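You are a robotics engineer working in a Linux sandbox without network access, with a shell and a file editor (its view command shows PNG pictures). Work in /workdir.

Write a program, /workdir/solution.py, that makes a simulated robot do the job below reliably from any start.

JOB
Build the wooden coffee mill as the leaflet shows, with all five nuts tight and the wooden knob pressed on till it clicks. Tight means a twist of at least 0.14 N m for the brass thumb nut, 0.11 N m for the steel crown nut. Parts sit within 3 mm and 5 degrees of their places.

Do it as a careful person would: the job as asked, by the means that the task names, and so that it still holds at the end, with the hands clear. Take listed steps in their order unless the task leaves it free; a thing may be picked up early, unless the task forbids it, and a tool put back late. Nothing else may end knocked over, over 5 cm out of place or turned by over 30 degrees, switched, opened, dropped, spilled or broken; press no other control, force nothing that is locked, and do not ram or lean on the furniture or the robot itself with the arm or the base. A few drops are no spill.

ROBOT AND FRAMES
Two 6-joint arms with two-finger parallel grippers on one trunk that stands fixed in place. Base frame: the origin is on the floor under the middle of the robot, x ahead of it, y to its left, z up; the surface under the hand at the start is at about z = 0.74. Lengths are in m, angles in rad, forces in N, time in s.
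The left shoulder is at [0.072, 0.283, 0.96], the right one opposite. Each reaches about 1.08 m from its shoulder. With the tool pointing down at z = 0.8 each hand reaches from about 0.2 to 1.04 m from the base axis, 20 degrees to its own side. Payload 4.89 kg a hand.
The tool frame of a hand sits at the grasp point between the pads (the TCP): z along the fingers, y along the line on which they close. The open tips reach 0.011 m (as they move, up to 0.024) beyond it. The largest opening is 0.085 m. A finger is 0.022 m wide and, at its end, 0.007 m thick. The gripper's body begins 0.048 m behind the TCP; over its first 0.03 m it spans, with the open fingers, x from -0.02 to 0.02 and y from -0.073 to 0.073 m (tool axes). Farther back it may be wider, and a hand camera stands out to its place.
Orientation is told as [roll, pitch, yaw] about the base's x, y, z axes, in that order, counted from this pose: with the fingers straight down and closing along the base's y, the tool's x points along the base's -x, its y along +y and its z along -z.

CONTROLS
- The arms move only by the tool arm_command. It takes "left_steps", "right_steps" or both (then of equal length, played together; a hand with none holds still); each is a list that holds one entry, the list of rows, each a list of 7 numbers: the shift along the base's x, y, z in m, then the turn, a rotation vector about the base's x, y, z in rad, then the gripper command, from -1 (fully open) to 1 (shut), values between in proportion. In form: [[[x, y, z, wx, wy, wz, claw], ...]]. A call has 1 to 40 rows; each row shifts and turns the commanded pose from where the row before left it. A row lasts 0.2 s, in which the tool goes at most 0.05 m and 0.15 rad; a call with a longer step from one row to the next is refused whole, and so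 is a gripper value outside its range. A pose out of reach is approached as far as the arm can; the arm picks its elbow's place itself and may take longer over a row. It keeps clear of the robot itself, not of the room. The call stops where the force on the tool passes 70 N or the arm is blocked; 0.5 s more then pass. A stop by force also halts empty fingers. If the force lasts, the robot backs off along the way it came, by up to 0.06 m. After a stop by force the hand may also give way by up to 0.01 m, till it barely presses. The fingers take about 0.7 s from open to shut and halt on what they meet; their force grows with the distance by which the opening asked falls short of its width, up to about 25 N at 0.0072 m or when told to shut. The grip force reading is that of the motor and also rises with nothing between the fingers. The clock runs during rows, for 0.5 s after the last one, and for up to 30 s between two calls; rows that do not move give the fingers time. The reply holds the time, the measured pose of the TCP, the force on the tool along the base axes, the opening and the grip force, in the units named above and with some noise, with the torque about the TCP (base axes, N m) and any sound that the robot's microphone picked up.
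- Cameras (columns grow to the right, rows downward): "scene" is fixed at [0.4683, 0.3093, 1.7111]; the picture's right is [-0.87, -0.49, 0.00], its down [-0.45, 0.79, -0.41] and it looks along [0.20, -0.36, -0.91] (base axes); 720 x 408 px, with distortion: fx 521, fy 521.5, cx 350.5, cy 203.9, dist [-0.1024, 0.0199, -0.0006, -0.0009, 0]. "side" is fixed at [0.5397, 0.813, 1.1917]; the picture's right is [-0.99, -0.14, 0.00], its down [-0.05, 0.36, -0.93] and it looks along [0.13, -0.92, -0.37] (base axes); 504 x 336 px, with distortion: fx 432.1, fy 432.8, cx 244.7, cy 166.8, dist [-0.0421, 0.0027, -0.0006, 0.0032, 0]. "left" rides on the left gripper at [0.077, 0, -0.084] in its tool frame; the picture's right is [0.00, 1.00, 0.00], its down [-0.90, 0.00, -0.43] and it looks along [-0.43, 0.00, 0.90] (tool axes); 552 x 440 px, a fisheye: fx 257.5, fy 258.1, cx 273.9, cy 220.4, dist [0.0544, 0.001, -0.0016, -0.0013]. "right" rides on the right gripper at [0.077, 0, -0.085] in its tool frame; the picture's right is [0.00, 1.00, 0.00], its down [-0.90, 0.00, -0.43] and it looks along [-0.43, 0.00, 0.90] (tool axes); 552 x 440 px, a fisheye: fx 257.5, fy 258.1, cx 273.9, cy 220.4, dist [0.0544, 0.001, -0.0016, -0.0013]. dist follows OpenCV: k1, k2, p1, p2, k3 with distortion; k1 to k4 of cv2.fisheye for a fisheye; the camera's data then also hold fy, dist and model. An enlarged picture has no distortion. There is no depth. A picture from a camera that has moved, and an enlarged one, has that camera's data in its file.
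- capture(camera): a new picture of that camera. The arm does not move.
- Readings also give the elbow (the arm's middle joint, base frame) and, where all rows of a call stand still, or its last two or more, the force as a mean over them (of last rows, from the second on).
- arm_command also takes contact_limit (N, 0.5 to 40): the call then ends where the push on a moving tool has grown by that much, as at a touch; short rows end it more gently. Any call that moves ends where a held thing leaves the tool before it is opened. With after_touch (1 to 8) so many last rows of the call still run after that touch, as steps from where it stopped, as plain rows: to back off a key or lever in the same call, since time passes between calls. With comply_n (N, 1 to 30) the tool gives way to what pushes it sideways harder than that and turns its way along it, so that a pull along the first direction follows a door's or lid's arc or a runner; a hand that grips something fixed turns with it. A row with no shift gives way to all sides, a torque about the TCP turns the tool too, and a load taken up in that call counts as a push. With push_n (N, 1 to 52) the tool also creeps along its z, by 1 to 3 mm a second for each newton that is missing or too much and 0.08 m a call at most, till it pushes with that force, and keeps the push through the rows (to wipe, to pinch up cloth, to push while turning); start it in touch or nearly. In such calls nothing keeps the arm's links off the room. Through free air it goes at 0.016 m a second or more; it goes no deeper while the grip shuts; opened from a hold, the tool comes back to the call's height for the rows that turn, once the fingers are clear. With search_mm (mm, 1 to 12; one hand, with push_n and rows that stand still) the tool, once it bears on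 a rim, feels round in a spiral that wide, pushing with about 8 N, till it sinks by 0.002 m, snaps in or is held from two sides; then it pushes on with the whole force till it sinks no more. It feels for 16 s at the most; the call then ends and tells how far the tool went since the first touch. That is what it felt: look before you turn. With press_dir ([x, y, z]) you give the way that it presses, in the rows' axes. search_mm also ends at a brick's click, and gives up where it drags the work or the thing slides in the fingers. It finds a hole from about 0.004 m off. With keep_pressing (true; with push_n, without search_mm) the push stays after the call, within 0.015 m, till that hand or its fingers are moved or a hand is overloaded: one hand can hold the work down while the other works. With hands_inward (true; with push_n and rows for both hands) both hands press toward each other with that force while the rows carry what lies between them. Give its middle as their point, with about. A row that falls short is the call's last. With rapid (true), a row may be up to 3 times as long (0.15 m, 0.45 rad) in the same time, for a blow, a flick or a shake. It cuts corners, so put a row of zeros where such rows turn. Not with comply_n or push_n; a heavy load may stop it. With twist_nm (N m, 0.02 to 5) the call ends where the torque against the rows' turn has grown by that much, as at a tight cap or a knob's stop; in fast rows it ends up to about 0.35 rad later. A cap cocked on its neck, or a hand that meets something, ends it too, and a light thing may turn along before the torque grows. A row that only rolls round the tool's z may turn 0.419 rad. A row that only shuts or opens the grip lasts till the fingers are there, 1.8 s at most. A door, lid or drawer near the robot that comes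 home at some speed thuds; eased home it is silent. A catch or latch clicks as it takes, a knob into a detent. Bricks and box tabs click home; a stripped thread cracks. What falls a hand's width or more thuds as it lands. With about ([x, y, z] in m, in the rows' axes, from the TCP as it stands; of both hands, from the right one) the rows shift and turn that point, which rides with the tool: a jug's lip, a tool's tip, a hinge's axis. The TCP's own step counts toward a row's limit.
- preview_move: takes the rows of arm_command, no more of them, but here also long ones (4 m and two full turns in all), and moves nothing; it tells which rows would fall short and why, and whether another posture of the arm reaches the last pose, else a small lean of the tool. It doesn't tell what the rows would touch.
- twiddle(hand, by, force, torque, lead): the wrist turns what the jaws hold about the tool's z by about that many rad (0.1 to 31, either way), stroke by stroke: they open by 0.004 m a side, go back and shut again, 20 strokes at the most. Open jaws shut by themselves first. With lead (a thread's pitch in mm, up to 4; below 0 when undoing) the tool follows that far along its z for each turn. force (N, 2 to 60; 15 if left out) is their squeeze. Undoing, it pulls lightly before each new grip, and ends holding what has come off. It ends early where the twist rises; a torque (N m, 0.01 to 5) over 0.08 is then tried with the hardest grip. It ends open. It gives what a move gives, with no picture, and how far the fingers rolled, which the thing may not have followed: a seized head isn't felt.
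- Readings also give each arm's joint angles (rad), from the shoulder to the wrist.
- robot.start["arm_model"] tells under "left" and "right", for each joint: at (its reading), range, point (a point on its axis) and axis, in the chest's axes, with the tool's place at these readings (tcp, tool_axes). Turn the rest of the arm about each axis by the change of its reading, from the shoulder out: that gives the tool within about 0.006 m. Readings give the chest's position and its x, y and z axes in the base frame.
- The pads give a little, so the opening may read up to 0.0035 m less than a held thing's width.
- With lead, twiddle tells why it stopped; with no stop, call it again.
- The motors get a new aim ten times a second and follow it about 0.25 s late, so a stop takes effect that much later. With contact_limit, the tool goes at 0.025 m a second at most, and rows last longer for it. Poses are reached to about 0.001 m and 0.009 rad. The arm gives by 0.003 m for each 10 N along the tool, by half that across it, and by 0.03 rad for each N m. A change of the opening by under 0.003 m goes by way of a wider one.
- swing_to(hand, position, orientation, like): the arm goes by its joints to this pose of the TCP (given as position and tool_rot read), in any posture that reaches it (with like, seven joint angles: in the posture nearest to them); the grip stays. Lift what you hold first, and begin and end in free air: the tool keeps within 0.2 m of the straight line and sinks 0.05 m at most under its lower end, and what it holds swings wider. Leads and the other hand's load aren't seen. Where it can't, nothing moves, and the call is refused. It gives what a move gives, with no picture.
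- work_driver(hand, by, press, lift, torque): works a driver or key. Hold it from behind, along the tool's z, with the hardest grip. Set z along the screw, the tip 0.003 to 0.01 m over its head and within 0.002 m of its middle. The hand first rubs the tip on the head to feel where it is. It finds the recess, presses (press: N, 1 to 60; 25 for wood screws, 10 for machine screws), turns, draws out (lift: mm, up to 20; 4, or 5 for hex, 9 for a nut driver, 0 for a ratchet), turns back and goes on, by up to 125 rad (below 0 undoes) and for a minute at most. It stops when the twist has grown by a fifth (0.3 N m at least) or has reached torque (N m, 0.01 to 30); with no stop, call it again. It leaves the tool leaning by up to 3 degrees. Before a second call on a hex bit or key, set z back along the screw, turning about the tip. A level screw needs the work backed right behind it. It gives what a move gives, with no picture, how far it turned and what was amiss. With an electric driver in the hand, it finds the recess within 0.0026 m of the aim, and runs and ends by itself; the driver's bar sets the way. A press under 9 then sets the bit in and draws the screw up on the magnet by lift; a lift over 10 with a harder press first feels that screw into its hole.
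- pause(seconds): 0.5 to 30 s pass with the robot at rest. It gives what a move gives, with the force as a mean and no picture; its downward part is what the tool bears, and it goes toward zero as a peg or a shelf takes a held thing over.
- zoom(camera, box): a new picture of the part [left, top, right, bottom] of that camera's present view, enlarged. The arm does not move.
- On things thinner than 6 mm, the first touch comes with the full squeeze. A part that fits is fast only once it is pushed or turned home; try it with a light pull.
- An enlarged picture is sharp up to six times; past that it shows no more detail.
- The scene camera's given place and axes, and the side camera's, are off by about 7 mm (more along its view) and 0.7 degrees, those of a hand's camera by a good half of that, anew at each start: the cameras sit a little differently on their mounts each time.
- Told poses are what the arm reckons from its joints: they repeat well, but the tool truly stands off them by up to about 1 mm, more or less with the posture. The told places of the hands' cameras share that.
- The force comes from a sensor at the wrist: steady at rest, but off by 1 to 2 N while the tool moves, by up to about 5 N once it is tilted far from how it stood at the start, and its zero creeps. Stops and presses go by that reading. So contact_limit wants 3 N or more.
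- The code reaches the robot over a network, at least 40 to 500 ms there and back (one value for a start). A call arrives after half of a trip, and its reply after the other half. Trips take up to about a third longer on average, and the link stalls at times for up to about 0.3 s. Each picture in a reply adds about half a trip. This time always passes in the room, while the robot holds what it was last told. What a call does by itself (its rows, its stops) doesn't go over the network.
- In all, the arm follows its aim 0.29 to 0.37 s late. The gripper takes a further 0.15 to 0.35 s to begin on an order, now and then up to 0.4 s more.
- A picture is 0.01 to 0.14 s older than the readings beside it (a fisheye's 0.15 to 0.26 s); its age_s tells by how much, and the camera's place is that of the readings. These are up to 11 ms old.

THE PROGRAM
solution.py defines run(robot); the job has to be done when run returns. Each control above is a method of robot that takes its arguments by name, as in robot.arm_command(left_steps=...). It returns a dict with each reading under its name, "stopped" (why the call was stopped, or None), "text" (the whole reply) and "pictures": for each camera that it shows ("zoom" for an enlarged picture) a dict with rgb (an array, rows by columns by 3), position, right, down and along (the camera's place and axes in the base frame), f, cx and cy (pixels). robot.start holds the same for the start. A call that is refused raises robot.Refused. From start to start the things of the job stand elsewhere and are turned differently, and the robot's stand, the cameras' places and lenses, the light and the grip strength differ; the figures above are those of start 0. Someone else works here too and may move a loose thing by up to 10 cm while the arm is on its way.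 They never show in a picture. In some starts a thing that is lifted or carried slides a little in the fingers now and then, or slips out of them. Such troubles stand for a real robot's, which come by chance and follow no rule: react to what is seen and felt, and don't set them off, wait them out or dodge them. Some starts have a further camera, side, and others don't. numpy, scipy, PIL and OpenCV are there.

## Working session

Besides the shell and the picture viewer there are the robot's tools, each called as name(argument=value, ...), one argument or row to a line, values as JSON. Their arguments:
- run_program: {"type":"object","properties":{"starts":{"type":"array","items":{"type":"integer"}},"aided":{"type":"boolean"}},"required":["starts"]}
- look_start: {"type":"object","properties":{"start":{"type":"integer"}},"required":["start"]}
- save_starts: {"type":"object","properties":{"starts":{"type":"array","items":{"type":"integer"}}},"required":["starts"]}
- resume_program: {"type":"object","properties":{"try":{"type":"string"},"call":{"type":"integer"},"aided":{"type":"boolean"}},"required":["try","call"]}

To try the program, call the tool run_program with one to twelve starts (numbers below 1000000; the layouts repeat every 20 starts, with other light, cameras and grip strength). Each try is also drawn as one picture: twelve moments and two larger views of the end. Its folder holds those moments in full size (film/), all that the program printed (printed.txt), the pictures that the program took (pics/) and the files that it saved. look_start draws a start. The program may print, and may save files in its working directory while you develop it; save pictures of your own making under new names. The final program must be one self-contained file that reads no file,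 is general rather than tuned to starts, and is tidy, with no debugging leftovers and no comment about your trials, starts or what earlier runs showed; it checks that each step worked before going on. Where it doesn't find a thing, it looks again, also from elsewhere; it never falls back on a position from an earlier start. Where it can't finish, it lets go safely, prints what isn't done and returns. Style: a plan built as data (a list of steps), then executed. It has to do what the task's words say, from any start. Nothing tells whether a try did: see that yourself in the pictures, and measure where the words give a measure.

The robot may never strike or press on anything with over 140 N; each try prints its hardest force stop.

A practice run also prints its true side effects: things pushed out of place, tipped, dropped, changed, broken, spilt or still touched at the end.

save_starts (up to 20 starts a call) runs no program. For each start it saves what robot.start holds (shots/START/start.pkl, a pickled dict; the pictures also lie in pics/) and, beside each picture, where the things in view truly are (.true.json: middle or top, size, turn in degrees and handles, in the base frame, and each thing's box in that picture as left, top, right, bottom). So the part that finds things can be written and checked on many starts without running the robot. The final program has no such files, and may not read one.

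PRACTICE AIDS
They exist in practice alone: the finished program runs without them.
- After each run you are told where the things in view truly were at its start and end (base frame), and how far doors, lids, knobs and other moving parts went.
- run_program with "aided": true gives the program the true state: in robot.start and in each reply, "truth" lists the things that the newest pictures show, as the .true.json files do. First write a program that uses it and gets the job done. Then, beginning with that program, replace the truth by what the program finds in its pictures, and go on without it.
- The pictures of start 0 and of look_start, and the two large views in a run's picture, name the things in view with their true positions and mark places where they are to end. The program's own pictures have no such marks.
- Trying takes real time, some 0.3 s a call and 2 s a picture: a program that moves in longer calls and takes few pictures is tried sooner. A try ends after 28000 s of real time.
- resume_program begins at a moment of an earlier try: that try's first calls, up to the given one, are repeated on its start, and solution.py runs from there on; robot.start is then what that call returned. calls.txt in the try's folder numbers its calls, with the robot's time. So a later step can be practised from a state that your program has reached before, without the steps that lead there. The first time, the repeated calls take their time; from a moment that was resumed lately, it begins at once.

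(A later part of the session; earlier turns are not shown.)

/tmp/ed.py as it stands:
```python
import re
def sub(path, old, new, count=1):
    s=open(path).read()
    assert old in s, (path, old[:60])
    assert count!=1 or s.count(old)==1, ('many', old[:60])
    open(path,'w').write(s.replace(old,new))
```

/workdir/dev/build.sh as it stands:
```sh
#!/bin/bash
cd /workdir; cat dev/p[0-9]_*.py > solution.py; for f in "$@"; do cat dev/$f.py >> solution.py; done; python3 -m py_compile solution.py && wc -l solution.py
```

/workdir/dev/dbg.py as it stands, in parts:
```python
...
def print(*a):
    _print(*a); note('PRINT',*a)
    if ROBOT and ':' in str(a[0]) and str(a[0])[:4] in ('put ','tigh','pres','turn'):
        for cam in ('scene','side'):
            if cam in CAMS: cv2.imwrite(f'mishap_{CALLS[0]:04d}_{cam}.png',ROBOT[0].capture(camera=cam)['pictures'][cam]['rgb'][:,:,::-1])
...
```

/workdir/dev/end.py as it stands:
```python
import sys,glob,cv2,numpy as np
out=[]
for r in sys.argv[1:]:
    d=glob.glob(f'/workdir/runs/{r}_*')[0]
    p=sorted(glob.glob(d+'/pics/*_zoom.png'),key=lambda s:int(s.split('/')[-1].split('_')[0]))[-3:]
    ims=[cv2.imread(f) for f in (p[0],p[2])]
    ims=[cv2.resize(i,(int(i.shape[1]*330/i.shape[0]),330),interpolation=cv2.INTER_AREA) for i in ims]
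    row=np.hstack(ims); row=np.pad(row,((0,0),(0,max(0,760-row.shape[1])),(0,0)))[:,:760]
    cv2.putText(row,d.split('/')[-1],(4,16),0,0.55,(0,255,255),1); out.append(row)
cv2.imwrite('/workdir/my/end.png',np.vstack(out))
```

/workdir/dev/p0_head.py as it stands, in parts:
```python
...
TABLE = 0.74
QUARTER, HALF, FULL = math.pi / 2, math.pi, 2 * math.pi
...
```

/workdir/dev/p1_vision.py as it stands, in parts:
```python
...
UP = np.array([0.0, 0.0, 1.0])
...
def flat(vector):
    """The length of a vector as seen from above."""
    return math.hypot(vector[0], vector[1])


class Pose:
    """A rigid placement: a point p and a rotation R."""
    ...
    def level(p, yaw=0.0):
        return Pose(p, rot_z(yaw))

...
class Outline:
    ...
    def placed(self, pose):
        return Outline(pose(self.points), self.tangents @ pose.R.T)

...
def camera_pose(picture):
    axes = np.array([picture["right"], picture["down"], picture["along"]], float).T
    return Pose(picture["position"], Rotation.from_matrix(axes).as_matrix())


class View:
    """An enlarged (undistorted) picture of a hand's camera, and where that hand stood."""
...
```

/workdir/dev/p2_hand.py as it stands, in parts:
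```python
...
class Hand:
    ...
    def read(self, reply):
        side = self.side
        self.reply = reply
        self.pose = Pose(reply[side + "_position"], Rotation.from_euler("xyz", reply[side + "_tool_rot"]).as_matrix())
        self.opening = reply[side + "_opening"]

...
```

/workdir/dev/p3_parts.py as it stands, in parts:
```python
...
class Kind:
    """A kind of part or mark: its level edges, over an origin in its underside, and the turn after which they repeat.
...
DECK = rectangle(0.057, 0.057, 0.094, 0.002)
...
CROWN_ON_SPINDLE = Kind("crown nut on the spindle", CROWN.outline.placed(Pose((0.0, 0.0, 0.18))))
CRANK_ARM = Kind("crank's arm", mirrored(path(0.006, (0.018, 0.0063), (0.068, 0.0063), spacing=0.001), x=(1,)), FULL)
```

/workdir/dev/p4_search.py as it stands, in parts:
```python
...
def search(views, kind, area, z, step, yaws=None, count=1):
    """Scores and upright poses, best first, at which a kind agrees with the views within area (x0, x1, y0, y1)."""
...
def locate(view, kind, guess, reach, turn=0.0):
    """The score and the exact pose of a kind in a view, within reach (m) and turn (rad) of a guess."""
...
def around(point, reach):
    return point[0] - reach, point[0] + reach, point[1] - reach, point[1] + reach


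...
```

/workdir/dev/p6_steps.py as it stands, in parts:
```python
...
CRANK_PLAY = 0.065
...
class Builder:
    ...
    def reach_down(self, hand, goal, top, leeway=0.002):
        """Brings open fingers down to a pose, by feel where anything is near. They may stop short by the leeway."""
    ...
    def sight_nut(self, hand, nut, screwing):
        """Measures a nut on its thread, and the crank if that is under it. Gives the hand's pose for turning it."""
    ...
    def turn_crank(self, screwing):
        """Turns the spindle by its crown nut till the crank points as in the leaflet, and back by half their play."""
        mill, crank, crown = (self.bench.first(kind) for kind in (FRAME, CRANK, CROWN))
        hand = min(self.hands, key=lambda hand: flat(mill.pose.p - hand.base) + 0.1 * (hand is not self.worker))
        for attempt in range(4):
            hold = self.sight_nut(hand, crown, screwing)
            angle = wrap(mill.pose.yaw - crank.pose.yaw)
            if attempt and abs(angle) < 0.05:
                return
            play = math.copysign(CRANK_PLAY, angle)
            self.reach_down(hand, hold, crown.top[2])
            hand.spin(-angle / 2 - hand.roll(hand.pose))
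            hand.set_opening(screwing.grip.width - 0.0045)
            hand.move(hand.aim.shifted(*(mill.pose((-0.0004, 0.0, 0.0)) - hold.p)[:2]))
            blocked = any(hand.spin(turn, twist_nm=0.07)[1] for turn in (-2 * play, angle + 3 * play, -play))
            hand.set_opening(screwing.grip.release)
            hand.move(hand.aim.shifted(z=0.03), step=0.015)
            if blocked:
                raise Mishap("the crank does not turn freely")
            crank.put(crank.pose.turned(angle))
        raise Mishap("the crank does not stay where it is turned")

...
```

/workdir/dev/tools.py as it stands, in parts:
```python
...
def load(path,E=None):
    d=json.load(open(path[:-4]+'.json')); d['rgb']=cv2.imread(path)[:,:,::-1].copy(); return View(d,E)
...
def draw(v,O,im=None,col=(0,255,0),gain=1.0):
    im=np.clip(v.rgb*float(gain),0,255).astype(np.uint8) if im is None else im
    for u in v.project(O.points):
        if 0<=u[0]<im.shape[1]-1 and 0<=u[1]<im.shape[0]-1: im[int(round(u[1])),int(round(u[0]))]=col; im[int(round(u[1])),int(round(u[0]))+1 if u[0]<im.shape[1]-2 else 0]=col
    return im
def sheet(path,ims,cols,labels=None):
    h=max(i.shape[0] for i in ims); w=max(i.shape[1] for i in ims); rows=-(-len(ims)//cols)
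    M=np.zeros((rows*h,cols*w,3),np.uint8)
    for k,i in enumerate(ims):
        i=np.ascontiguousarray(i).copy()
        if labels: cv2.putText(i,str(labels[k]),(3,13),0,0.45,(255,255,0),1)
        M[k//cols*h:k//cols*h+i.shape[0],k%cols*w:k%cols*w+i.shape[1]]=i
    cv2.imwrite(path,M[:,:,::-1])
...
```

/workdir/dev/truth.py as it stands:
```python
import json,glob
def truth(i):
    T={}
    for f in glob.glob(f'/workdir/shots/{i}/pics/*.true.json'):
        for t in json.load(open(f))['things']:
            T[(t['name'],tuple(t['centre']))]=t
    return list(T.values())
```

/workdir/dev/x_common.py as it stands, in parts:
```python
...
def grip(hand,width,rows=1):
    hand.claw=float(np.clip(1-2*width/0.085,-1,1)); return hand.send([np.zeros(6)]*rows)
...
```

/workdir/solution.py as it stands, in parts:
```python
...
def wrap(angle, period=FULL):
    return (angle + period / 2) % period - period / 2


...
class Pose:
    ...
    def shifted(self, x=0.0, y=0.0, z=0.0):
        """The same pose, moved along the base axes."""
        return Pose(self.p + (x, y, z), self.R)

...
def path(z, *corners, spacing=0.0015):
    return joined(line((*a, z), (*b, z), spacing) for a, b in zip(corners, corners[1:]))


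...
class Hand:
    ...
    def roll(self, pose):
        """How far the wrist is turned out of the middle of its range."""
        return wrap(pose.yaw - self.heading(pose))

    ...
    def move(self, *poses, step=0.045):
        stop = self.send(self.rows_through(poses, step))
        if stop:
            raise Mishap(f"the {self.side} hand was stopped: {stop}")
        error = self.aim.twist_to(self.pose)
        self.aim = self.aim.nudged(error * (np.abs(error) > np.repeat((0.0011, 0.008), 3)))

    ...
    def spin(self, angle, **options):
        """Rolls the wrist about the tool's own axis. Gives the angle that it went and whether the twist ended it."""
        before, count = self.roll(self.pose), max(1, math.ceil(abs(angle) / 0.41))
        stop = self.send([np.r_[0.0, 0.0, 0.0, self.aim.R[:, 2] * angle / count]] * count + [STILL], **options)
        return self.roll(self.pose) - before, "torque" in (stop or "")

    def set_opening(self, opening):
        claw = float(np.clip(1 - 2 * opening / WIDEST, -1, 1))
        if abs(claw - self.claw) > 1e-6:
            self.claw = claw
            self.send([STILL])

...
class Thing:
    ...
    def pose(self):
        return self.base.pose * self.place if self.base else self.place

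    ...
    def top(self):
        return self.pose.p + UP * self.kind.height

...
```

```bash
cd /workdir && cat > /tmp/c1.py <<'E'
exec(open('/workdir/dev/tools.py').read())
def ld(n,run='042_start33'):
    d=json.load(open(f'/workdir/runs/{run}/pics/{n}_zoom.json')); d['rgb']=cv2.imread(f'/workdir/runs/{run}/pics/{n}_zoom.png')[:,:,::-1].copy()
    return View(d,camera_pose(d),Pose())
mill=Pose.level((0.446,0.138,TABLE),math.radians(84))
ims=[]
for a in (797,814,832,850,891,907,923,939,978,993):
    v=ld(a); s,m=locate(v,Kind('m',DECK,FULL),mill,0.012,0.15)
    v2=ld(a+1); s2,c=locate(v2,CROWN_ON_SPINDLE,m,0.005,0)
    v3=ld(a+2); s3,k=locate(v3,CRANK_ARM,Pose.level(m.p+UP*0.163,m.yaw),0.004,HALF)
    print(a,f'mill {s:.2f}',m.p[:2],f'{math.degrees(m.yaw):.1f}  crown {s2:.2f}',((c.p-m.p)*1000)[:2].round(1),f' crank {s3:.2f} {math.degrees(k.yaw):.1f}',((k.p-m.p)*1000)[:2].round(1), 'cam',v.camera.p.round(3))
    ims.append(cv2.resize(draw(v3,CRANK_ARM.outline.placed(k)),(250,220),interpolation=cv2.INTER_AREA))
sheet('/workdir/my/m.png',ims,5)
E
python3 /tmp/c1.py; sed -n '1531,1601p' runs/039_start58/log.txt | grep -v "  err" | cut -c1-190; grep -h "locate crank's arm" runs/03[68]*/log.txt
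```

```text
797 mill 0.27 [0.4461 0.1337] 84.1  crown 0.26 [1.9 3.8]  crank 0.48 -88.5 [2.2 3.5] cam [0.448 0.136 1.054]
814 mill 0.29 [0.4502 0.137 ] 84.0  crown 0.30 [-1.4 -2.2]  crank 0.47 86.3 [-2.6 -2.4] cam [0.447 0.136 1.053]
832 mill 0.27 [0.4468 0.1373] 83.9  crown 0.30 [ 2.4 -2.6]  crank 0.49 87.9 [ 1.4 -2.4] cam [0.449 0.135 1.054]
850 mill 0.27 [0.4504 0.1372] 84.0  crown 0.29 [-1.  -2.3]  crank 0.48 88.4 [-1.8 -3.7] cam [0.45  0.136 1.054]
891 mill 0.28 [0.4503 0.137 ] 84.0  crown 0.31 [-1.1 -2.6]  crank 0.46 88.0 [-1.9 -3.7] cam [0.448 0.135 1.054]
907 mill 0.29 [0.4501 0.1369] 84.0  crown 0.29 [-1.1 -3.1]  crank 0.46 88.8 [-1.7 -2.3] cam [0.448 0.135 1.054]
923 mill 0.28 [0.4499 0.1368] 84.0  crown 0.32 [-0.7 -3.3]  crank 0.47 88.3 [-1.5 -3. ] cam [0.448 0.135 1.054]
939 mill 0.28 [0.4502 0.137 ] 84.0  crown 0.29 [-2.9 -3.4]  crank 0.49 88.7 [-1.9 -3.1] cam [0.448 0.135 1.054]
978 mill 0.29 [0.4502 0.137 ] 84.0  crown 0.28 [-1.2 -2.9]  crank 0.48 87.6 [-1.8 -3.1] cam [0.448 0.134 1.054]
993 mill 0.28 [0.4502 0.137 ] 84.1  crown 0.29 [-0.7 -2.6]  crank 0.49 87.6 [-1.3 -2.3] cam [0.45  0.135 1.054]
   ===== 29 turn the crank to the side real 2344 07:56:42
#759 s29 t=1748.3 (0.7s) arm_command right  p=[0.6612, 0.0092, 0.9685] r=[0.0, 0.006, 0.531] F=[0.46, 1.12, -1.0] T=[-0.17, 0.07, -0.05] w=0.0357 g=0.1  
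#760 s29 t=1750.8 (1.9s) arm_command right  p=[0.7375, -0.0326, 0.9744] r=[0.005, -0.002, 0.347] F=[0.9, 1.0, -0.8] T=[-0.16, 0.15, -0.02] w=0.0357 g=0.1  
   locate mill v761 score 0.43 at [ 0.6625 -0.0581] yaw -93.1 moved [-0.1  0.1] -0.0
   locate crown nut on the spindle v762 score 0.52 at [ 0.6616 -0.0561] yaw 26.9 moved [-1.  2.] 0.0
   locate crank's arm v763 score 0.57 at [ 0.6625 -0.0606] yaw 91.5 moved [-0.3 -2.3] 1.2
#764 s29 t=1754.0 (1.9s) arm_command right  p=[0.6609, -0.0561, 0.963] r=[0.005, -0.002, 0.347] F=[0.3, 1.1, -0.6] T=[-0.18, 0.06, -0.03] w=0.0357 g=0.0  
#765 s29 t=1755.3 (0.9s) arm_command right  p=[0.6607, -0.056, 0.9602] r=[0.005, -0.002, 0.347] F=[0.3, 1.0, -0.4] T=[-0.18, 0.05, -0.03] w=0.0357 g=0.0  
#766 s29 t=1756.9 (1.0s) arm_command right  p=[0.6613, -0.0559, 0.9604] r=[0.005, 0.0, 0.347] F=[0.9, 1.1, -0.9] T=[-0.18, 0.17, -0.02] w=0.0357 g=0.0  
#767 s29 t=1759.0 (1.2s) arm_command right {'contact_limit': 4} p=[0.6613, -0.0559, 0.9405] r=[0.005, -0.002, 0.349] F=[0.8, 0.9, -0.2] T=[-0.15, 0.13, -0.01] w=0.0357 g=0.1  
#768 s29 t=1760.8 (2.1s) arm_command right  p=[0.6612, -0.0559, 0.9407] r=[0.007, 0.0, -1.174] F=[0.8, 1.0, -0.5] T=[-0.15, 0.12, -0.01] w=0.0357 g=0.1  
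#769 s29 t=1762.3 (2.5s) arm_command right  p=[0.6612, -0.0559, 0.9408] r=[0.007, 0.0, -1.176] F=[0.54, 1.06, -0.4] T=[-0.11, 0.11, 0.0] w=0.0239 g=12.7  
#770 s29 t=1763.5 (4.0s) arm_command right  p=[0.6619, -0.0575, 0.9407] r=[0.005, 0.002, -1.177] F=[0.1, 1.7, -0.1] T=[-0.03, 0.15, -0.01] w=0.0239 g=13.2  
#771 s29 t=1764.8 (4.5s) arm_command right {'twist_nm': 0.07} p=[0.662, -0.0575, 0.9407] r=[0.007, 0.002, -1.306] F=[0.2, 0.9, -0.9] T=[-0.11, 0.05, -0.02] w=0.0239 g=13.1  
#772 s29 t=1767.5 (13.7s) arm_command right {'twist_nm': 0.07} p=[0.662, -0.0576, 0.9406] r=[0.007, 0.005, 1.95] F=[0.6, 0.3, -0.2] T=[-0.14, 0.16, -0.01] w=0.0239 g=13.5  
#773 s29 t=1768.8 (5.4s) arm_command right {'twist_nm': 0.07} p=[0.6619, -0.0578, 0.9405] r=[0.007, 0.003, 1.888] F=[0.7, 0.6, -0.6] T=[-0.15, 0.19, -0.02] w=0.0239 g=13.0  
#774 s29 t=1770.4 (4.2s) arm_command right  p=[0.6618, -0.0578, 0.9405] r=[0.007, 0.005, 1.888] F=[0.74, 0.78, -0.76] T=[-0.14, 0.13, -0.02] w=0.0323 g=0.0  
#775 s29 t=1772.3 (1.4s) arm_command right  p=[0.6619, -0.058, 0.9701] r=[0.007, 0.005, 1.888] F=[0.7, 0.9, -0.9] T=[-0.14, 0.12, -0.04] w=0.0323 g=0.1  
#776 s29 t=1774.0 (1.3s) arm_command right  p=[0.6619, -0.0579, 0.9701] r=[0.007, 0.005, 1.888] F=[0.73, 0.96, -0.96] T=[-0.14, 0.13, -0.02] w=0.0353 g=0.1  
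#777 s29 t=1777.9 (3.0s) arm_command right  p=[0.7369, -0.0324, 0.9745] r=[0.007, 0.007, 0.352] F=[0.7, 1.1, -0.4] T=[-0.2, 0.11, -0.03] w=0.0353 g=0.0  
   locate mill v778 score 0.42 at [ 0.6623 -0.0583] yaw -93.1 moved [-0.2 -0.2] -0.0
   locate crown nut on the spindle v779 score 0.53 at [ 0.6618 -0.058 ] yaw 26.9 moved [-0.6  0.2] 0.0
   locate crank's arm v780 score 0.51 at [ 0.6631 -0.0553] yaw -97.0 moved [0.6 3.2] -3.8
#781 s29 t=1781.1 (1.9s) arm_command right  p=[0.6613, -0.0585, 0.9633] r=[0.005, -0.005, 0.354] F=[0.7, 1.3, -0.6] T=[-0.19, 0.11, -0.01] w=0.0353 g=0.1  
#782 s29 t=1782.3 (0.9s) arm_command right  p=[0.6612, -0.0585, 0.9601] r=[0.005, -0.005, 0.354] F=[0.8, 1.2, -0.5] T=[-0.18, 0.12, 0.0] w=0.0353 g=0.0  
#783 s29 t=1784.0 (1.2s) arm_command right  p=[0.6614, -0.058, 0.9603] r=[0.005, -0.005, 0.353] F=[0.6, 0.7, -0.5] T=[-0.1, 0.12, 0.0] w=0.0353 g=0.1  
#784 s29 t=1786.1 (1.6s) arm_command right {'contact_limit': 4} p=[0.6613, -0.0579, 0.9409] r=[0.005, -0.005, 0.353] F=[0.5, 1.0, -0.3] T=[-0.16, 0.09, 0.0] w=0.0353 g=0.0  
#785 s29 t=1787.3 (1.0s) arm_command right  p=[0.6613, -0.0579, 0.9409] r=[0.005, -0.005, 0.313] F=[1.1, 1.2, -0.4] T=[-0.2, 0.16, 0.02] w=0.0353 g=0.1  
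#786 s29 t=1788.8 (3.7s) arm_command right  p=[0.6613, -0.058, 0.941] r=[0.005, -0.005, 0.313] F=[0.93, 1.03, -0.36] T=[-0.21, 0.14, 0.02] w=0.0239 g=13.1  
#787 s29 t=1790.0 (4.2s) arm_command right  p=[0.6613, -0.058, 0.9409] r=[0.005, -0.005, 0.313] F=[1.1, 0.8, -0.2] T=[-0.18, 0.16, 0.02] w=0.0239 g=13.8  
#788 s29 t=1791.3 (5.6s) arm_command right {'twist_nm': 0.07} p=[0.6617, -0.0583, 0.9409] r=[0.005, -0.006, 0.186] F=[1.1, 0.6, -0.4] T=[-0.12, 0.13, 0.0] w=0.0239 g=13.7  
#789 s29 t=1792.6 (5.6s) arm_command right {'twist_nm': 0.07} p=[0.6617, -0.0583, 0.9409] r=[0.005, -0.007, 0.441] F=[0.8, 0.9, -0.8] T=[-0.21, 0.15, -0.03] w=0.0239 g=13.1  
#790 s29 t=1793.8 (5.2s) arm_command right {'twist_nm': 0.07} p=[0.6616, -0.0582, 0.9409] r=[0.005, -0.005, 0.378] F=[0.3, 0.7, -0.4] T=[-0.1, 0.17, -0.03] w=0.0239 g=13.8  
#791 s29 t=1795.3 (3.3s) arm_command right  p=[0.6616, -0.0582, 0.9409] r=[0.005, -0.005, 0.378] F=[0.83, 1.08, -0.54] T=[-0.17, 0.17, -0.03] w=0.0323 g=0.2  
#792 s29 t=1797.1 (1.8s) arm_command right  p=[0.6616, -0.0582, 0.9699] r=[0.005, -0.005, 0.378] F=[1.3, 0.7, -0.8] T=[-0.1, 0.18, -0.05] w=0.0323 g=0.0  
#793 s29 t=1798.9 (1.5s) arm_command right  p=[0.6616, -0.0582, 0.9703] r=[0.005, -0.005, 0.378] F=[1.02, 0.91, -0.62] T=[-0.16, 0.17, -0.02] w=0.0353 g=0.1  
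#794 s29 t=1801.0 (1.7s) arm_command right  p=[0.738, -0.0329, 0.9751] r=[-0.002, -0.005, 0.349] F=[0.4, 0.8, -0.5] T=[-0.12, 0.05, -0.02] w=0.0353 g=0.1  
   locate mill v795 score 0.43 at [ 0.6622 -0.0582] yaw -93.1 moved [-0.   0.1] 0.0
   locate crown nut on the spindle v796 score 0.51 at [ 0.6621 -0.058 ] yaw 26.9 moved [-0.3  0.1] 0.0
   locate crank's arm v797 score 0.52 at [ 0.6631 -0.0544] yaw -93.0 moved [0.6 3.9] 0.1
   ===== 30 stand clear real 2451 07:58:29
   locate crank's arm v831 score 0.58 at [0.7099 0.0578] yaw -87.6 moved [-0.6  3. ] -0.8
   locate crank's arm v905 score 0.52 at [0.7113 0.0573] yaw -86.9 moved [1.  3.3] 0.8
   locate crank's arm v921 score 0.48 at [0.7119 0.0546] yaw -95.5 moved [1.6 0.8] -5.2
   locate crank's arm v939 score 0.55 at [0.7105 0.0586] yaw -88.0 moved [0.2 4.6] 2.4
   locate crank's arm v637 score 0.53 at [ 0.6613 -0.0196] yaw 90.5 moved [ 0.2 -1.4] 0.5
   locate crank's arm v729 score 0.43 at [ 0.6611 -0.0215] yaw 90.8 moved [-0.3 -3.4] -0.1
   locate crank's arm v745 score 0.50 at [ 0.6616 -0.0133] yaw -99.1 moved [0.4 4.7] 0.6
```

View /workdir/my/m.png

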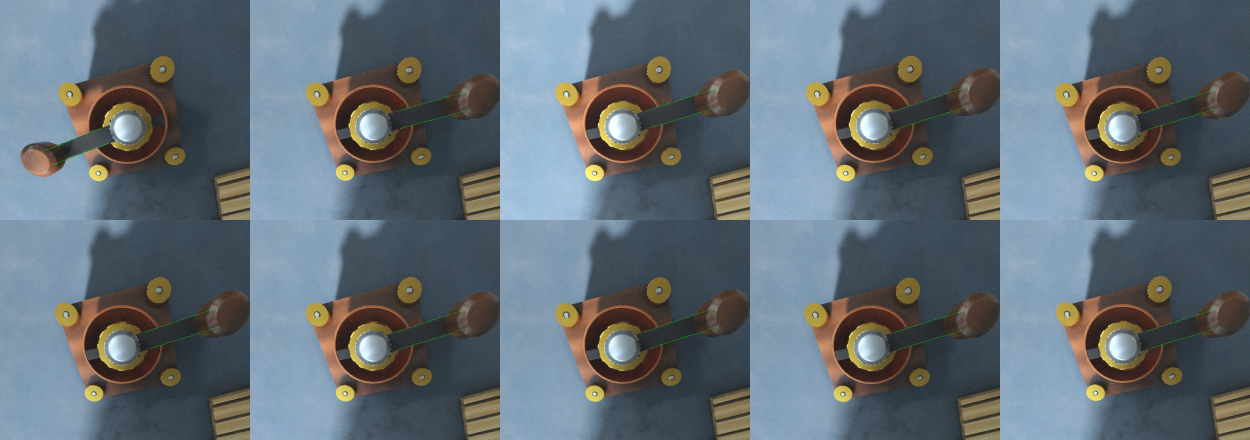

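```bash
cd /workdir && python3 - <<'E'
import sys; sys.path.insert(0,'/tmp')
from ed import sub
p='dev/p6_steps.py'
sub(p,'''        """Turns the spindle by its crown nut till the crank points as in the leaflet, and back by half their play."""
''','''        """Turns the spindle by its crown nut till the crank points as in the leaflet, and back by half their play.

        For a small turn the nut is taken just as it was left, so that the closing fingers do not twist it.
        """
''')
sub(p,'''        for attempt in range(4):
            hold = self.sight_nut(hand, crown, screwing)
            angle = wrap(mill.pose.yaw - crank.pose.yaw)
            if attempt and abs(angle) < 0.05:
                return
            play = math.copysign(CRANK_PLAY, angle)
            self.reach_down(hand, hold, crown.top[2])
            hand.spin(-angle / 2 - hand.roll(hand.pose))
''','''        roll = 0.0
        for attempt in range(5):
            hold = self.sight_nut(hand, crown, screwing)
            angle = wrap(mill.pose.yaw - crank.pose.yaw)
            if attempt and abs(angle) < 0.045 + 0.005 * attempt:
                return
            play = math.copysign(CRANK_PLAY, angle)
            self.reach_down(hand, hold, crown.top[2])
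            hand.spin((roll if abs(angle) < 0.3 else -angle / 2) - hand.roll(hand.pose))
''')
sub(p,'''            hand.set_opening(screwing.grip.release)
            hand.move(hand.aim.shifted(z=0.03), step=0.015)
            if blocked:
''','''            roll = hand.roll(hand.pose)
            hand.set_opening(screwing.grip.release)
            hand.move(hand.aim.shifted(z=0.03), step=0.015)
            if blocked:
''')
E
sed -n '/def turn_crank/,/def stand_clear/p' dev/p6_steps.py; dev/build.sh; awk 'length>120' solution.py; timeout 300 python3 dev/mock.py 7 13 | cut -c1-200; cp solution.py bak4/final2.py; python3 dev/end.py 042
```

```text
    def turn_crank(self, screwing):
        """Turns the spindle by its crown nut till the crank points as in the leaflet, and back by half their play.

        For a small turn the nut is taken just as it was left, so that the closing fingers do not twist it.
        """
        mill, crank, crown = (self.bench.first(kind) for kind in (FRAME, CRANK, CROWN))
        hand = min(self.hands, key=lambda hand: flat(mill.pose.p - hand.base) + 0.1 * (hand is not self.worker))
        roll = 0.0
        for attempt in range(5):
            hold = self.sight_nut(hand, crown, screwing)
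            angle = wrap(mill.pose.yaw - crank.pose.yaw)
            if attempt and abs(angle) < 0.045 + 0.005 * attempt:
                return
            play = math.copysign(CRANK_PLAY, angle)
            self.reach_down(hand, hold, crown.top[2])
            hand.spin((roll if abs(angle) < 0.3 else -angle / 2) - hand.roll(hand.pose))
            hand.set_opening(screwing.grip.width - 0.0045)
            hand.move(hand.aim.shifted(*(mill.pose((-0.0004, 0.0, 0.0)) - hold.p)[:2]))
            blocked = any(hand.spin(turn, twist_nm=0.07)[1] for turn in (-2 * play, angle + 3 * play, -play))
            roll = hand.roll(hand.pose)
            hand.set_opening(screwing.grip.release)
            hand.move(hand.aim.shifted(z=0.03), step=0.015)
            if blocked:
                raise Mishap("the crank does not turn freely")
            crank.put(crank.pose.turned(angle))
        raise Mishap("the crank does not stay where it is turned")

    def stand_clear(self):
1839 solution.py
7 t=1285 calls=485 pics=145 rrrlrrrrrrrlrrrrrrr [('r', 0.0, 0.0, np.float64(1.4), np.float64(0.1), 'drawer'), ('r', 0.12, 0.6, np.float64(2.0), np.float64(0.0), 'wall panel'), ('r', 0.3, 0.8, np.float
13 t=1236 calls=481 pics=145 llllllllllllrllllll [] ['the spindle in look off 0.00 h 0.22']
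```

run_program(
  starts=[27],
)

```text
start 27: the program ran to its end; ended at 1845 s after 708 calls; force stops 0; side effects: none; picture: runs/043_start27/film.png
truly, at the start (base frame, m): mill frame middle [0.578, -0.004, 0.794], turned -83.0 degrees; grounds drawer middle [0.55, 0.19, 0.761], turned -94.0 degrees; mill wall panel middle [0.701, 0.212, 0.781], turned -75.0 degrees; mill wall panel middle [0.736, 0.221, 0.781], turned -75.0 degrees; mill wall panel middle [0.771, 0.23, 0.781], turned -75.0 degrees; mill front rail middle [0.666, 0.203, 0.759], turned -75.0 degrees; mill top plate middle [0.748, 0.022, 0.745], turned -74.0 degrees; steel ring burr middle [0.638, -0.223, 0.752], turned -146.0 degrees; burr spindle middle [0.784, 0.163, 0.806], turned -75.0 degrees; copper bean hopper middle [0.77, -0.229, 0.76], turned 156.0 degrees; steel spacer middle [0.424, -0.18, 0.746], turned -117.0 degrees; notched grind wheel middle [0.645, -0.299, 0.744], turned -29.0 degrees; black lock ring middle [0.475, -0.148, 0.744], turned 68.0 degrees; mill crank arm middle [0.68, -0.137, 0.753], turned -160.0 degrees; brass thumb nut middle [0.558, 0.107, 0.746], turned 9.0 degrees; brass thumb nut middle [0.761, -0.144, 0.746], turned 66.0 degrees
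truly, at the end (base frame, m): mill frame middle [0.578, 0.0, 0.794], turned -87.0 degrees; grounds drawer middle [0.565, -0.001, 0.775], turned -87.0 degrees; mill wall panel middle [0.58, -0.045, 0.789], turned 3.0 degrees; mill wall panel middle [0.623, 0.003, 0.789], turned -87.0 degrees; mill wall panel middle [0.576, 0.045, 0.789], turned 3.0 degrees; mill front rail middle [0.533, -0.002, 0.811], turned -87.0 degrees; mill top plate middle [0.578, 0.0, 0.829], turned -177.0 degrees; steel ring burr middle [0.578, 0.001, 0.83], turned -114.0 degrees; burr spindle middle [0.579, 0.001, 0.871], turned -89.0 degrees; copper bean hopper middle [0.578, 0.001, 0.854], turned -88.0 degrees; steel spacer middle [0.579, 0.001, 0.88], turned -102.0 degrees; notched grind wheel middle [0.579, 0.0, 0.89], turned 44.0 degrees; black lock ring middle [0.579, 0.0, 0.898], turned 82.0 degrees; mill crank arm middle [0.578, -0.031, 0.914], turned -90.0 degrees; brass thumb nut middle [0.621, 0.048, 0.84], turned 34.0 degrees; brass thumb nut middle [0.534, -0.048, 0.84], turned 121.0 degrees
The coffee mill is built.
```

```bash
cd /workdir && cat > dev/end.py <<'E'
import sys,glob,cv2,numpy as np
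out=[]
for r in sys.argv[1:]:
    d=glob.glob(f'/workdir/runs/{r}_*')[0]
    p=sorted(glob.glob(d+'/pics/*_zoom.png'),key=lambda s:int(s.split('/')[-1].split('_')[0]))[-1]
    ims=[cv2.imread(f) for f in (p,sorted(glob.glob(d+'/film/*.png'))[-1])]
    ims=[cv2.resize(i,(int(i.shape[1]*330/i.shape[0]),330),interpolation=cv2.INTER_AREA) for i in ims]
    row=np.hstack(ims); row=np.pad(row,((0,0),(0,max(0,960-row.shape[1])),(0,0)))[:,:960]
    cv2.putText(row,d.split('/')[-1],(4,16),0,0.55,(0,255,255),1); out.append(row)
    calls=[l.split()[-1][0] for l in open(d+'/calls.txt') if l.strip()]
    s=''.join(calls); print(d,'twiddles',s.count('t'),'after the last:',s[s.rfind('t'):])
cv2.imwrite('/workdir/my/end.png',np.vstack(out))
E
python3 dev/end.py 042 043
```

```text
/workdir/runs/042_start33 twiddles 6 after the last: taaaaaaaaazaaaaazaazzzaaaaaaaaaazzzaaaaaaaaaaaaaazzzaaaaaaaaaaaaaaazzzaaaaaaaaaaaaaazzzaaaaaaaaaaaaaaaaazazazaazazazazazazaaazzzaaaaaaaaaaaazzzaaaaaaaaaaaaazzzaaaaaaaaaaaaazzzaaaaaaaaaaaaaazazazaazazazazazazaaazzzaaaaaaaaaaaazzza
/workdir/runs/043_start27 twiddles 5 after the last: taaaaaaaaaazaaaaazaazzzaaaaaaaaaaazzzaaaaaaaaaaaaaazzzaaaaaaaaaaaaazzza
```

View /workdir/my/end.png

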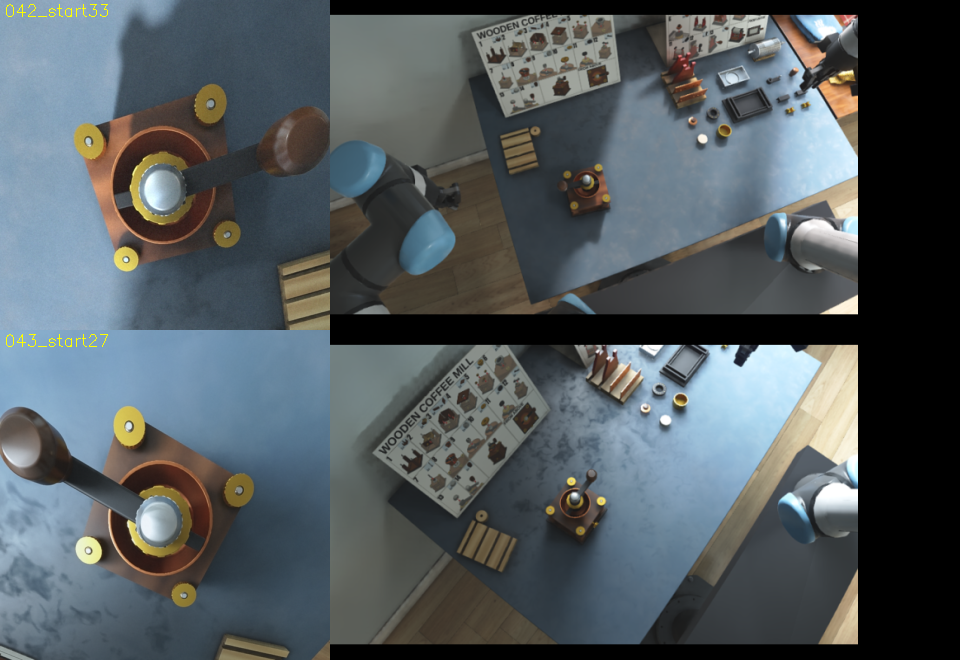

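run_program(
  starts=[28],
)

```text
start 28: the program ran to its end; ended at 1800 s after 701 calls; force stops 0; side effects: none; picture: runs/044_start28/film.png
truly, at the start (base frame, m): mill frame middle [0.432, -0.049, 0.794], turned 92.0 degrees; grounds drawer middle [0.385, 0.09, 0.761], turned -91.0 degrees; mill wall panel middle [0.573, 0.161, 0.781], turned -99.0 degrees; mill wall panel middle [0.609, 0.156, 0.781], turned -99.0 degrees; mill wall panel middle [0.644, 0.15, 0.781], turned -99.0 degrees; mill front rail middle [0.537, 0.167, 0.759], turned -99.0 degrees; mill top plate middle [0.698, -0.078, 0.745], turned -95.0 degrees; steel ring burr middle [0.477, -0.24, 0.752], turned 165.0 degrees; burr spindle middle [0.63, 0.084, 0.806], turned -99.0 degrees; copper bean hopper middle [0.718, -0.283, 0.76], turned -141.0 degrees; steel spacer middle [0.46, -0.144, 0.746], turned 34.0 degrees; notched grind wheel middle [0.593, -0.077, 0.744], turned -25.0 degrees; black lock ring middle [0.563, -0.319, 0.744], turned -173.0 degrees; mill crank arm middle [0.607, -0.181, 0.753], turned -10.0 degrees; brass thumb nut middle [0.608, -0.347, 0.746], turned -8.0 degrees; brass thumb nut middle [0.567, 0.021, 0.746], turned -66.0 degrees
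truly, at the end (base frame, m): mill frame middle [0.431, -0.049, 0.794], turned 91.0 degrees; grounds drawer middle [0.445, -0.049, 0.775], turned 91.0 degrees; mill wall panel middle [0.431, -0.004, 0.789], turned 1.0 degrees; mill wall panel middle [0.386, -0.05, 0.789], turned -90.0 degrees; mill wall panel middle [0.432, -0.094, 0.789], turned 1.0 degrees; mill front rail middle [0.476, -0.048, 0.811], turned -89.0 degrees; mill top plate middle [0.432, -0.049, 0.829], turned -90.0 degrees; steel ring burr middle [0.431, -0.048, 0.83], turned -165.0 degrees; burr spindle middle [0.432, -0.049, 0.871], turned -88.0 degrees; copper bean hopper middle [0.431, -0.048, 0.854], turned -90.0 degrees; steel spacer middle [0.431, -0.048, 0.88], turned -40.0 degrees; notched grind wheel middle [0.431, -0.048, 0.89], turned -39.0 degrees; black lock ring middle [0.431, -0.048, 0.898], turned -144.0 degrees; mill crank arm middle [0.431, -0.017, 0.914], turned 91.0 degrees; brass thumb nut middle [0.385, -0.003, 0.84], turned 63.0 degrees; brass thumb nut middle [0.478, -0.095, 0.84], turned 112.0 degrees
put the top plate on: the fingers came down on something
The coffee mill is built.
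```

```bash
cd /workdir && python3 dev/end.py 044; python3 - <<'E'
import cv2,numpy as np
a=cv2.imread('/workdir/my/end.png'); f=cv2.imread('/workdir/runs/044_start28/film.png')[:600]
f=cv2.resize(f,(960,450),interpolation=cv2.INTER_AREA)
cv2.imwrite('/workdir/my/end.png',np.vstack([f,a]))
E
```

```text
/workdir/runs/044_start28 twiddles 5 after the last: taaaaaaaaazaaaazaazzzaaaaaaaaaaaaaaaaazzzaaaaaaaaaaaaazzza
```

View /workdir/my/end.png

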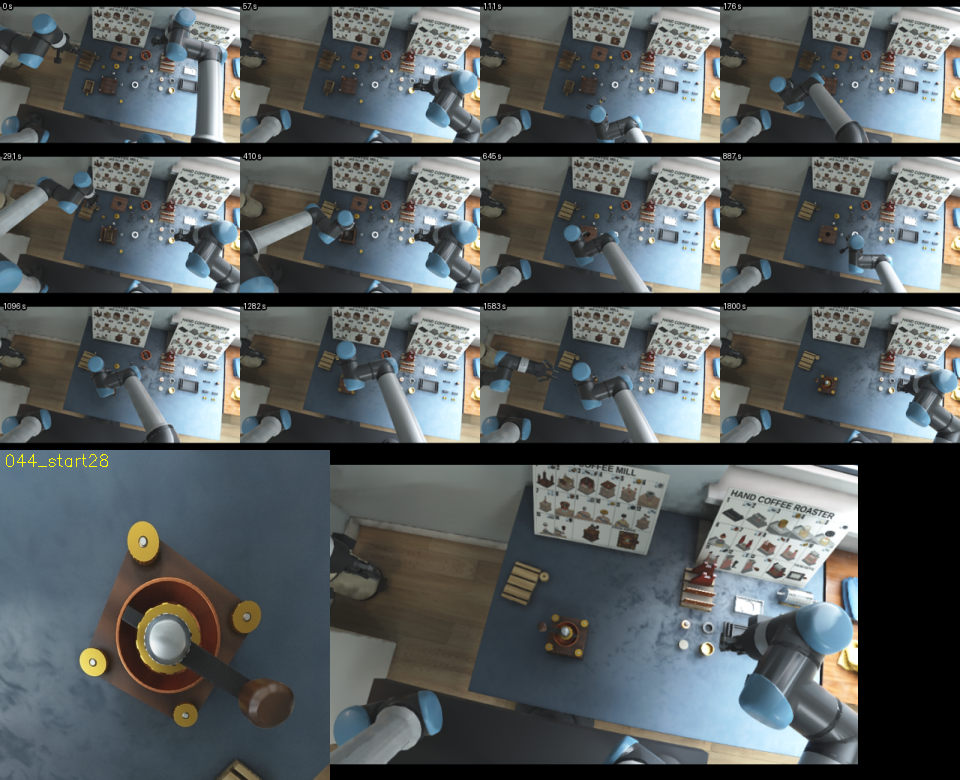

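```bash
cd /workdir && cat > /tmp/c2.py <<'E'
exec(open('/workdir/dev/tools.py').read())
run=sys.argv[1]; K=globals()[sys.argv[2]]; p0=np.array([float(sys.argv[3]),float(sys.argv[4]),TABLE]); hi=int(sys.argv[5])
d0=glob.glob(f'/workdir/runs/{run}_*')[0]
for f in sorted(glob.glob(d0+'/pics/*_zoom.png'),key=lambda s:int(s.split('/')[-1].split('_')[0])):
    n=int(f.split('/')[-1].split('_')[0])
    if n>hi: break
    d=json.load(open(f[:-4]+'.json'))
    if flat(np.array(d['position'])-p0)>0.12: continue
    d['rgb']=cv2.imread(f)[:,:,::-1].copy(); v=View(d,camera_pose(d),Pose())
    r=search([v],K,around(p0,0.12),TABLE,0.0015)
    if r: print(n,np.round(d['position'],3),f'{r[0][0]:.2f}',r[0][1].p[:2].round(3),round(math.degrees(r[0][1].yaw)))
E
python3 /tmp/c2.py 044 PLATE 0.698 -0.078 270
```

```text
15 [ 0.62 -0.03  1.17] 0.92 [ 0.704 -0.082] 85
18 [ 0.719 -0.031  1.17 ] 0.57 [ 0.706 -0.082] 84
201 [ 0.699 -0.072  0.928] 0.67 [ 0.7  -0.07] 85
221 [ 0.584 -0.113  1.166] 0.92 [ 0.701 -0.022] 84
223 [ 0.685 -0.113  1.166] 0.54 [ 0.702 -0.022] 82
232 [ 0.7   -0.019  0.934] 0.82 [ 0.701 -0.021] 82
237 [ 0.616 -0.043  0.848] 0.56 [ 0.698 -0.021] 82
```

run_program(
  starts=[26],
)

```text
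start 26: the program ran to its end; ended at 1002 s after 462 calls; force stops 1, the hardest at 70 N; side effects: none; picture: runs/045_start26/film.png
truly, at the start (base frame, m): mill frame middle [0.597, 0.007, 0.794], turned 110.0 degrees; grounds drawer middle [0.537, 0.186, 0.761], turned 115.0 degrees; mill wall panel middle [0.725, 0.206, 0.781], turned -83.0 degrees; mill wall panel middle [0.761, 0.211, 0.781], turned -83.0 degrees; mill wall panel middle [0.796, 0.215, 0.781], turned -83.0 degrees; mill front rail middle [0.689, 0.202, 0.759], turned -83.0 degrees; mill top plate middle [0.759, 0.021, 0.745], turned -85.0 degrees; steel ring burr middle [0.779, -0.117, 0.752], turned -100.0 degrees; burr spindle middle [0.801, 0.147, 0.806], turned -83.0 degrees; copper bean hopper middle [0.818, -0.29, 0.76], turned 167.0 degrees; steel spacer middle [0.757, -0.2, 0.746], turned -123.0 degrees; notched grind wheel middle [0.448, -0.125, 0.744], turned 121.0 degrees; black lock ring middle [0.629, -0.217, 0.744], turned -123.0 degrees; mill crank arm middle [0.696, -0.197, 0.753], turned 61.0 degrees; brass thumb nut middle [0.718, -0.114, 0.746], turned 75.0 degrees; brass thumb nut middle [0.556, -0.179, 0.746], turned -105.0 degrees
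truly, at the end (base frame, m): mill frame middle [0.597, 0.007, 0.794], turned 110.0 degrees; grounds drawer middle [0.61, 0.01, 0.775], turned 110.0 degrees; mill wall panel middle [0.582, 0.049, 0.789], turned 20.0 degrees; mill wall panel middle [0.555, -0.009, 0.789], turned -70.0 degrees; mill wall panel middle [0.842, 0.211, 0.769], turned -89.0 degrees; mill front rail middle [0.693, 0.204, 0.759], turned -83.0 degrees; mill top plate middle [0.759, 0.021, 0.745], turned -85.0 degrees; steel ring burr middle [0.779, -0.117, 0.752], turned -100.0 degrees; burr spindle middle [0.804, 0.151, 0.806], turned -82.0 degrees; copper bean hopper middle [0.818, -0.29, 0.76], turned 167.0 degrees; steel spacer middle [0.757, -0.2, 0.746], turned -123.0 degrees; notched grind wheel middle [0.448, -0.125, 0.744], turned 121.0 degrees; black lock ring middle [0.629, -0.217, 0.744], turned -123.0 degrees; mill crank arm middle [0.696, -0.197, 0.753], turned 61.0 degrees; brass thumb nut middle [0.718, -0.114, 0.746], turned 75.0 degrees; brass thumb nut middle [0.556, -0.179, 0.746], turned -105.0 degrees
put the left wall in: the left hand was stopped: stopped in row 10 (left hand): the held thing left the tool; the commanded pose is now the measured one
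put the left wall in: the wall panel is not where it was seen
put the left wall in: the fingers did not close on the wall panel
put the left wall in: the fingers did not close on the wall panel
put the left wall in: the fingers did not close on the wall panel
put the left wall in: the fingers did not close on the wall panel
put the left wall in: the fingers did not close on the wall panel
Not done: put the left wall in; put the front rail in; put the top plate on; put thumb nut 1 on its stud; tighten thumb nut 1; put thumb nut 3 on its stud; tighten thumb nut 3; put thumb nut 2 on its stud; tighten thumb nut 2; put thumb nut 4 on its stud; tighten thumb nut 4; put the ring burr in; put the spindle in; put the hopper on; put the spacer on; put the grind wheel on; put the lock ring on; put the crank on; put the crown nut on; tighten the crown nut; press the knob on; turn the crank to the side; stand clear
```

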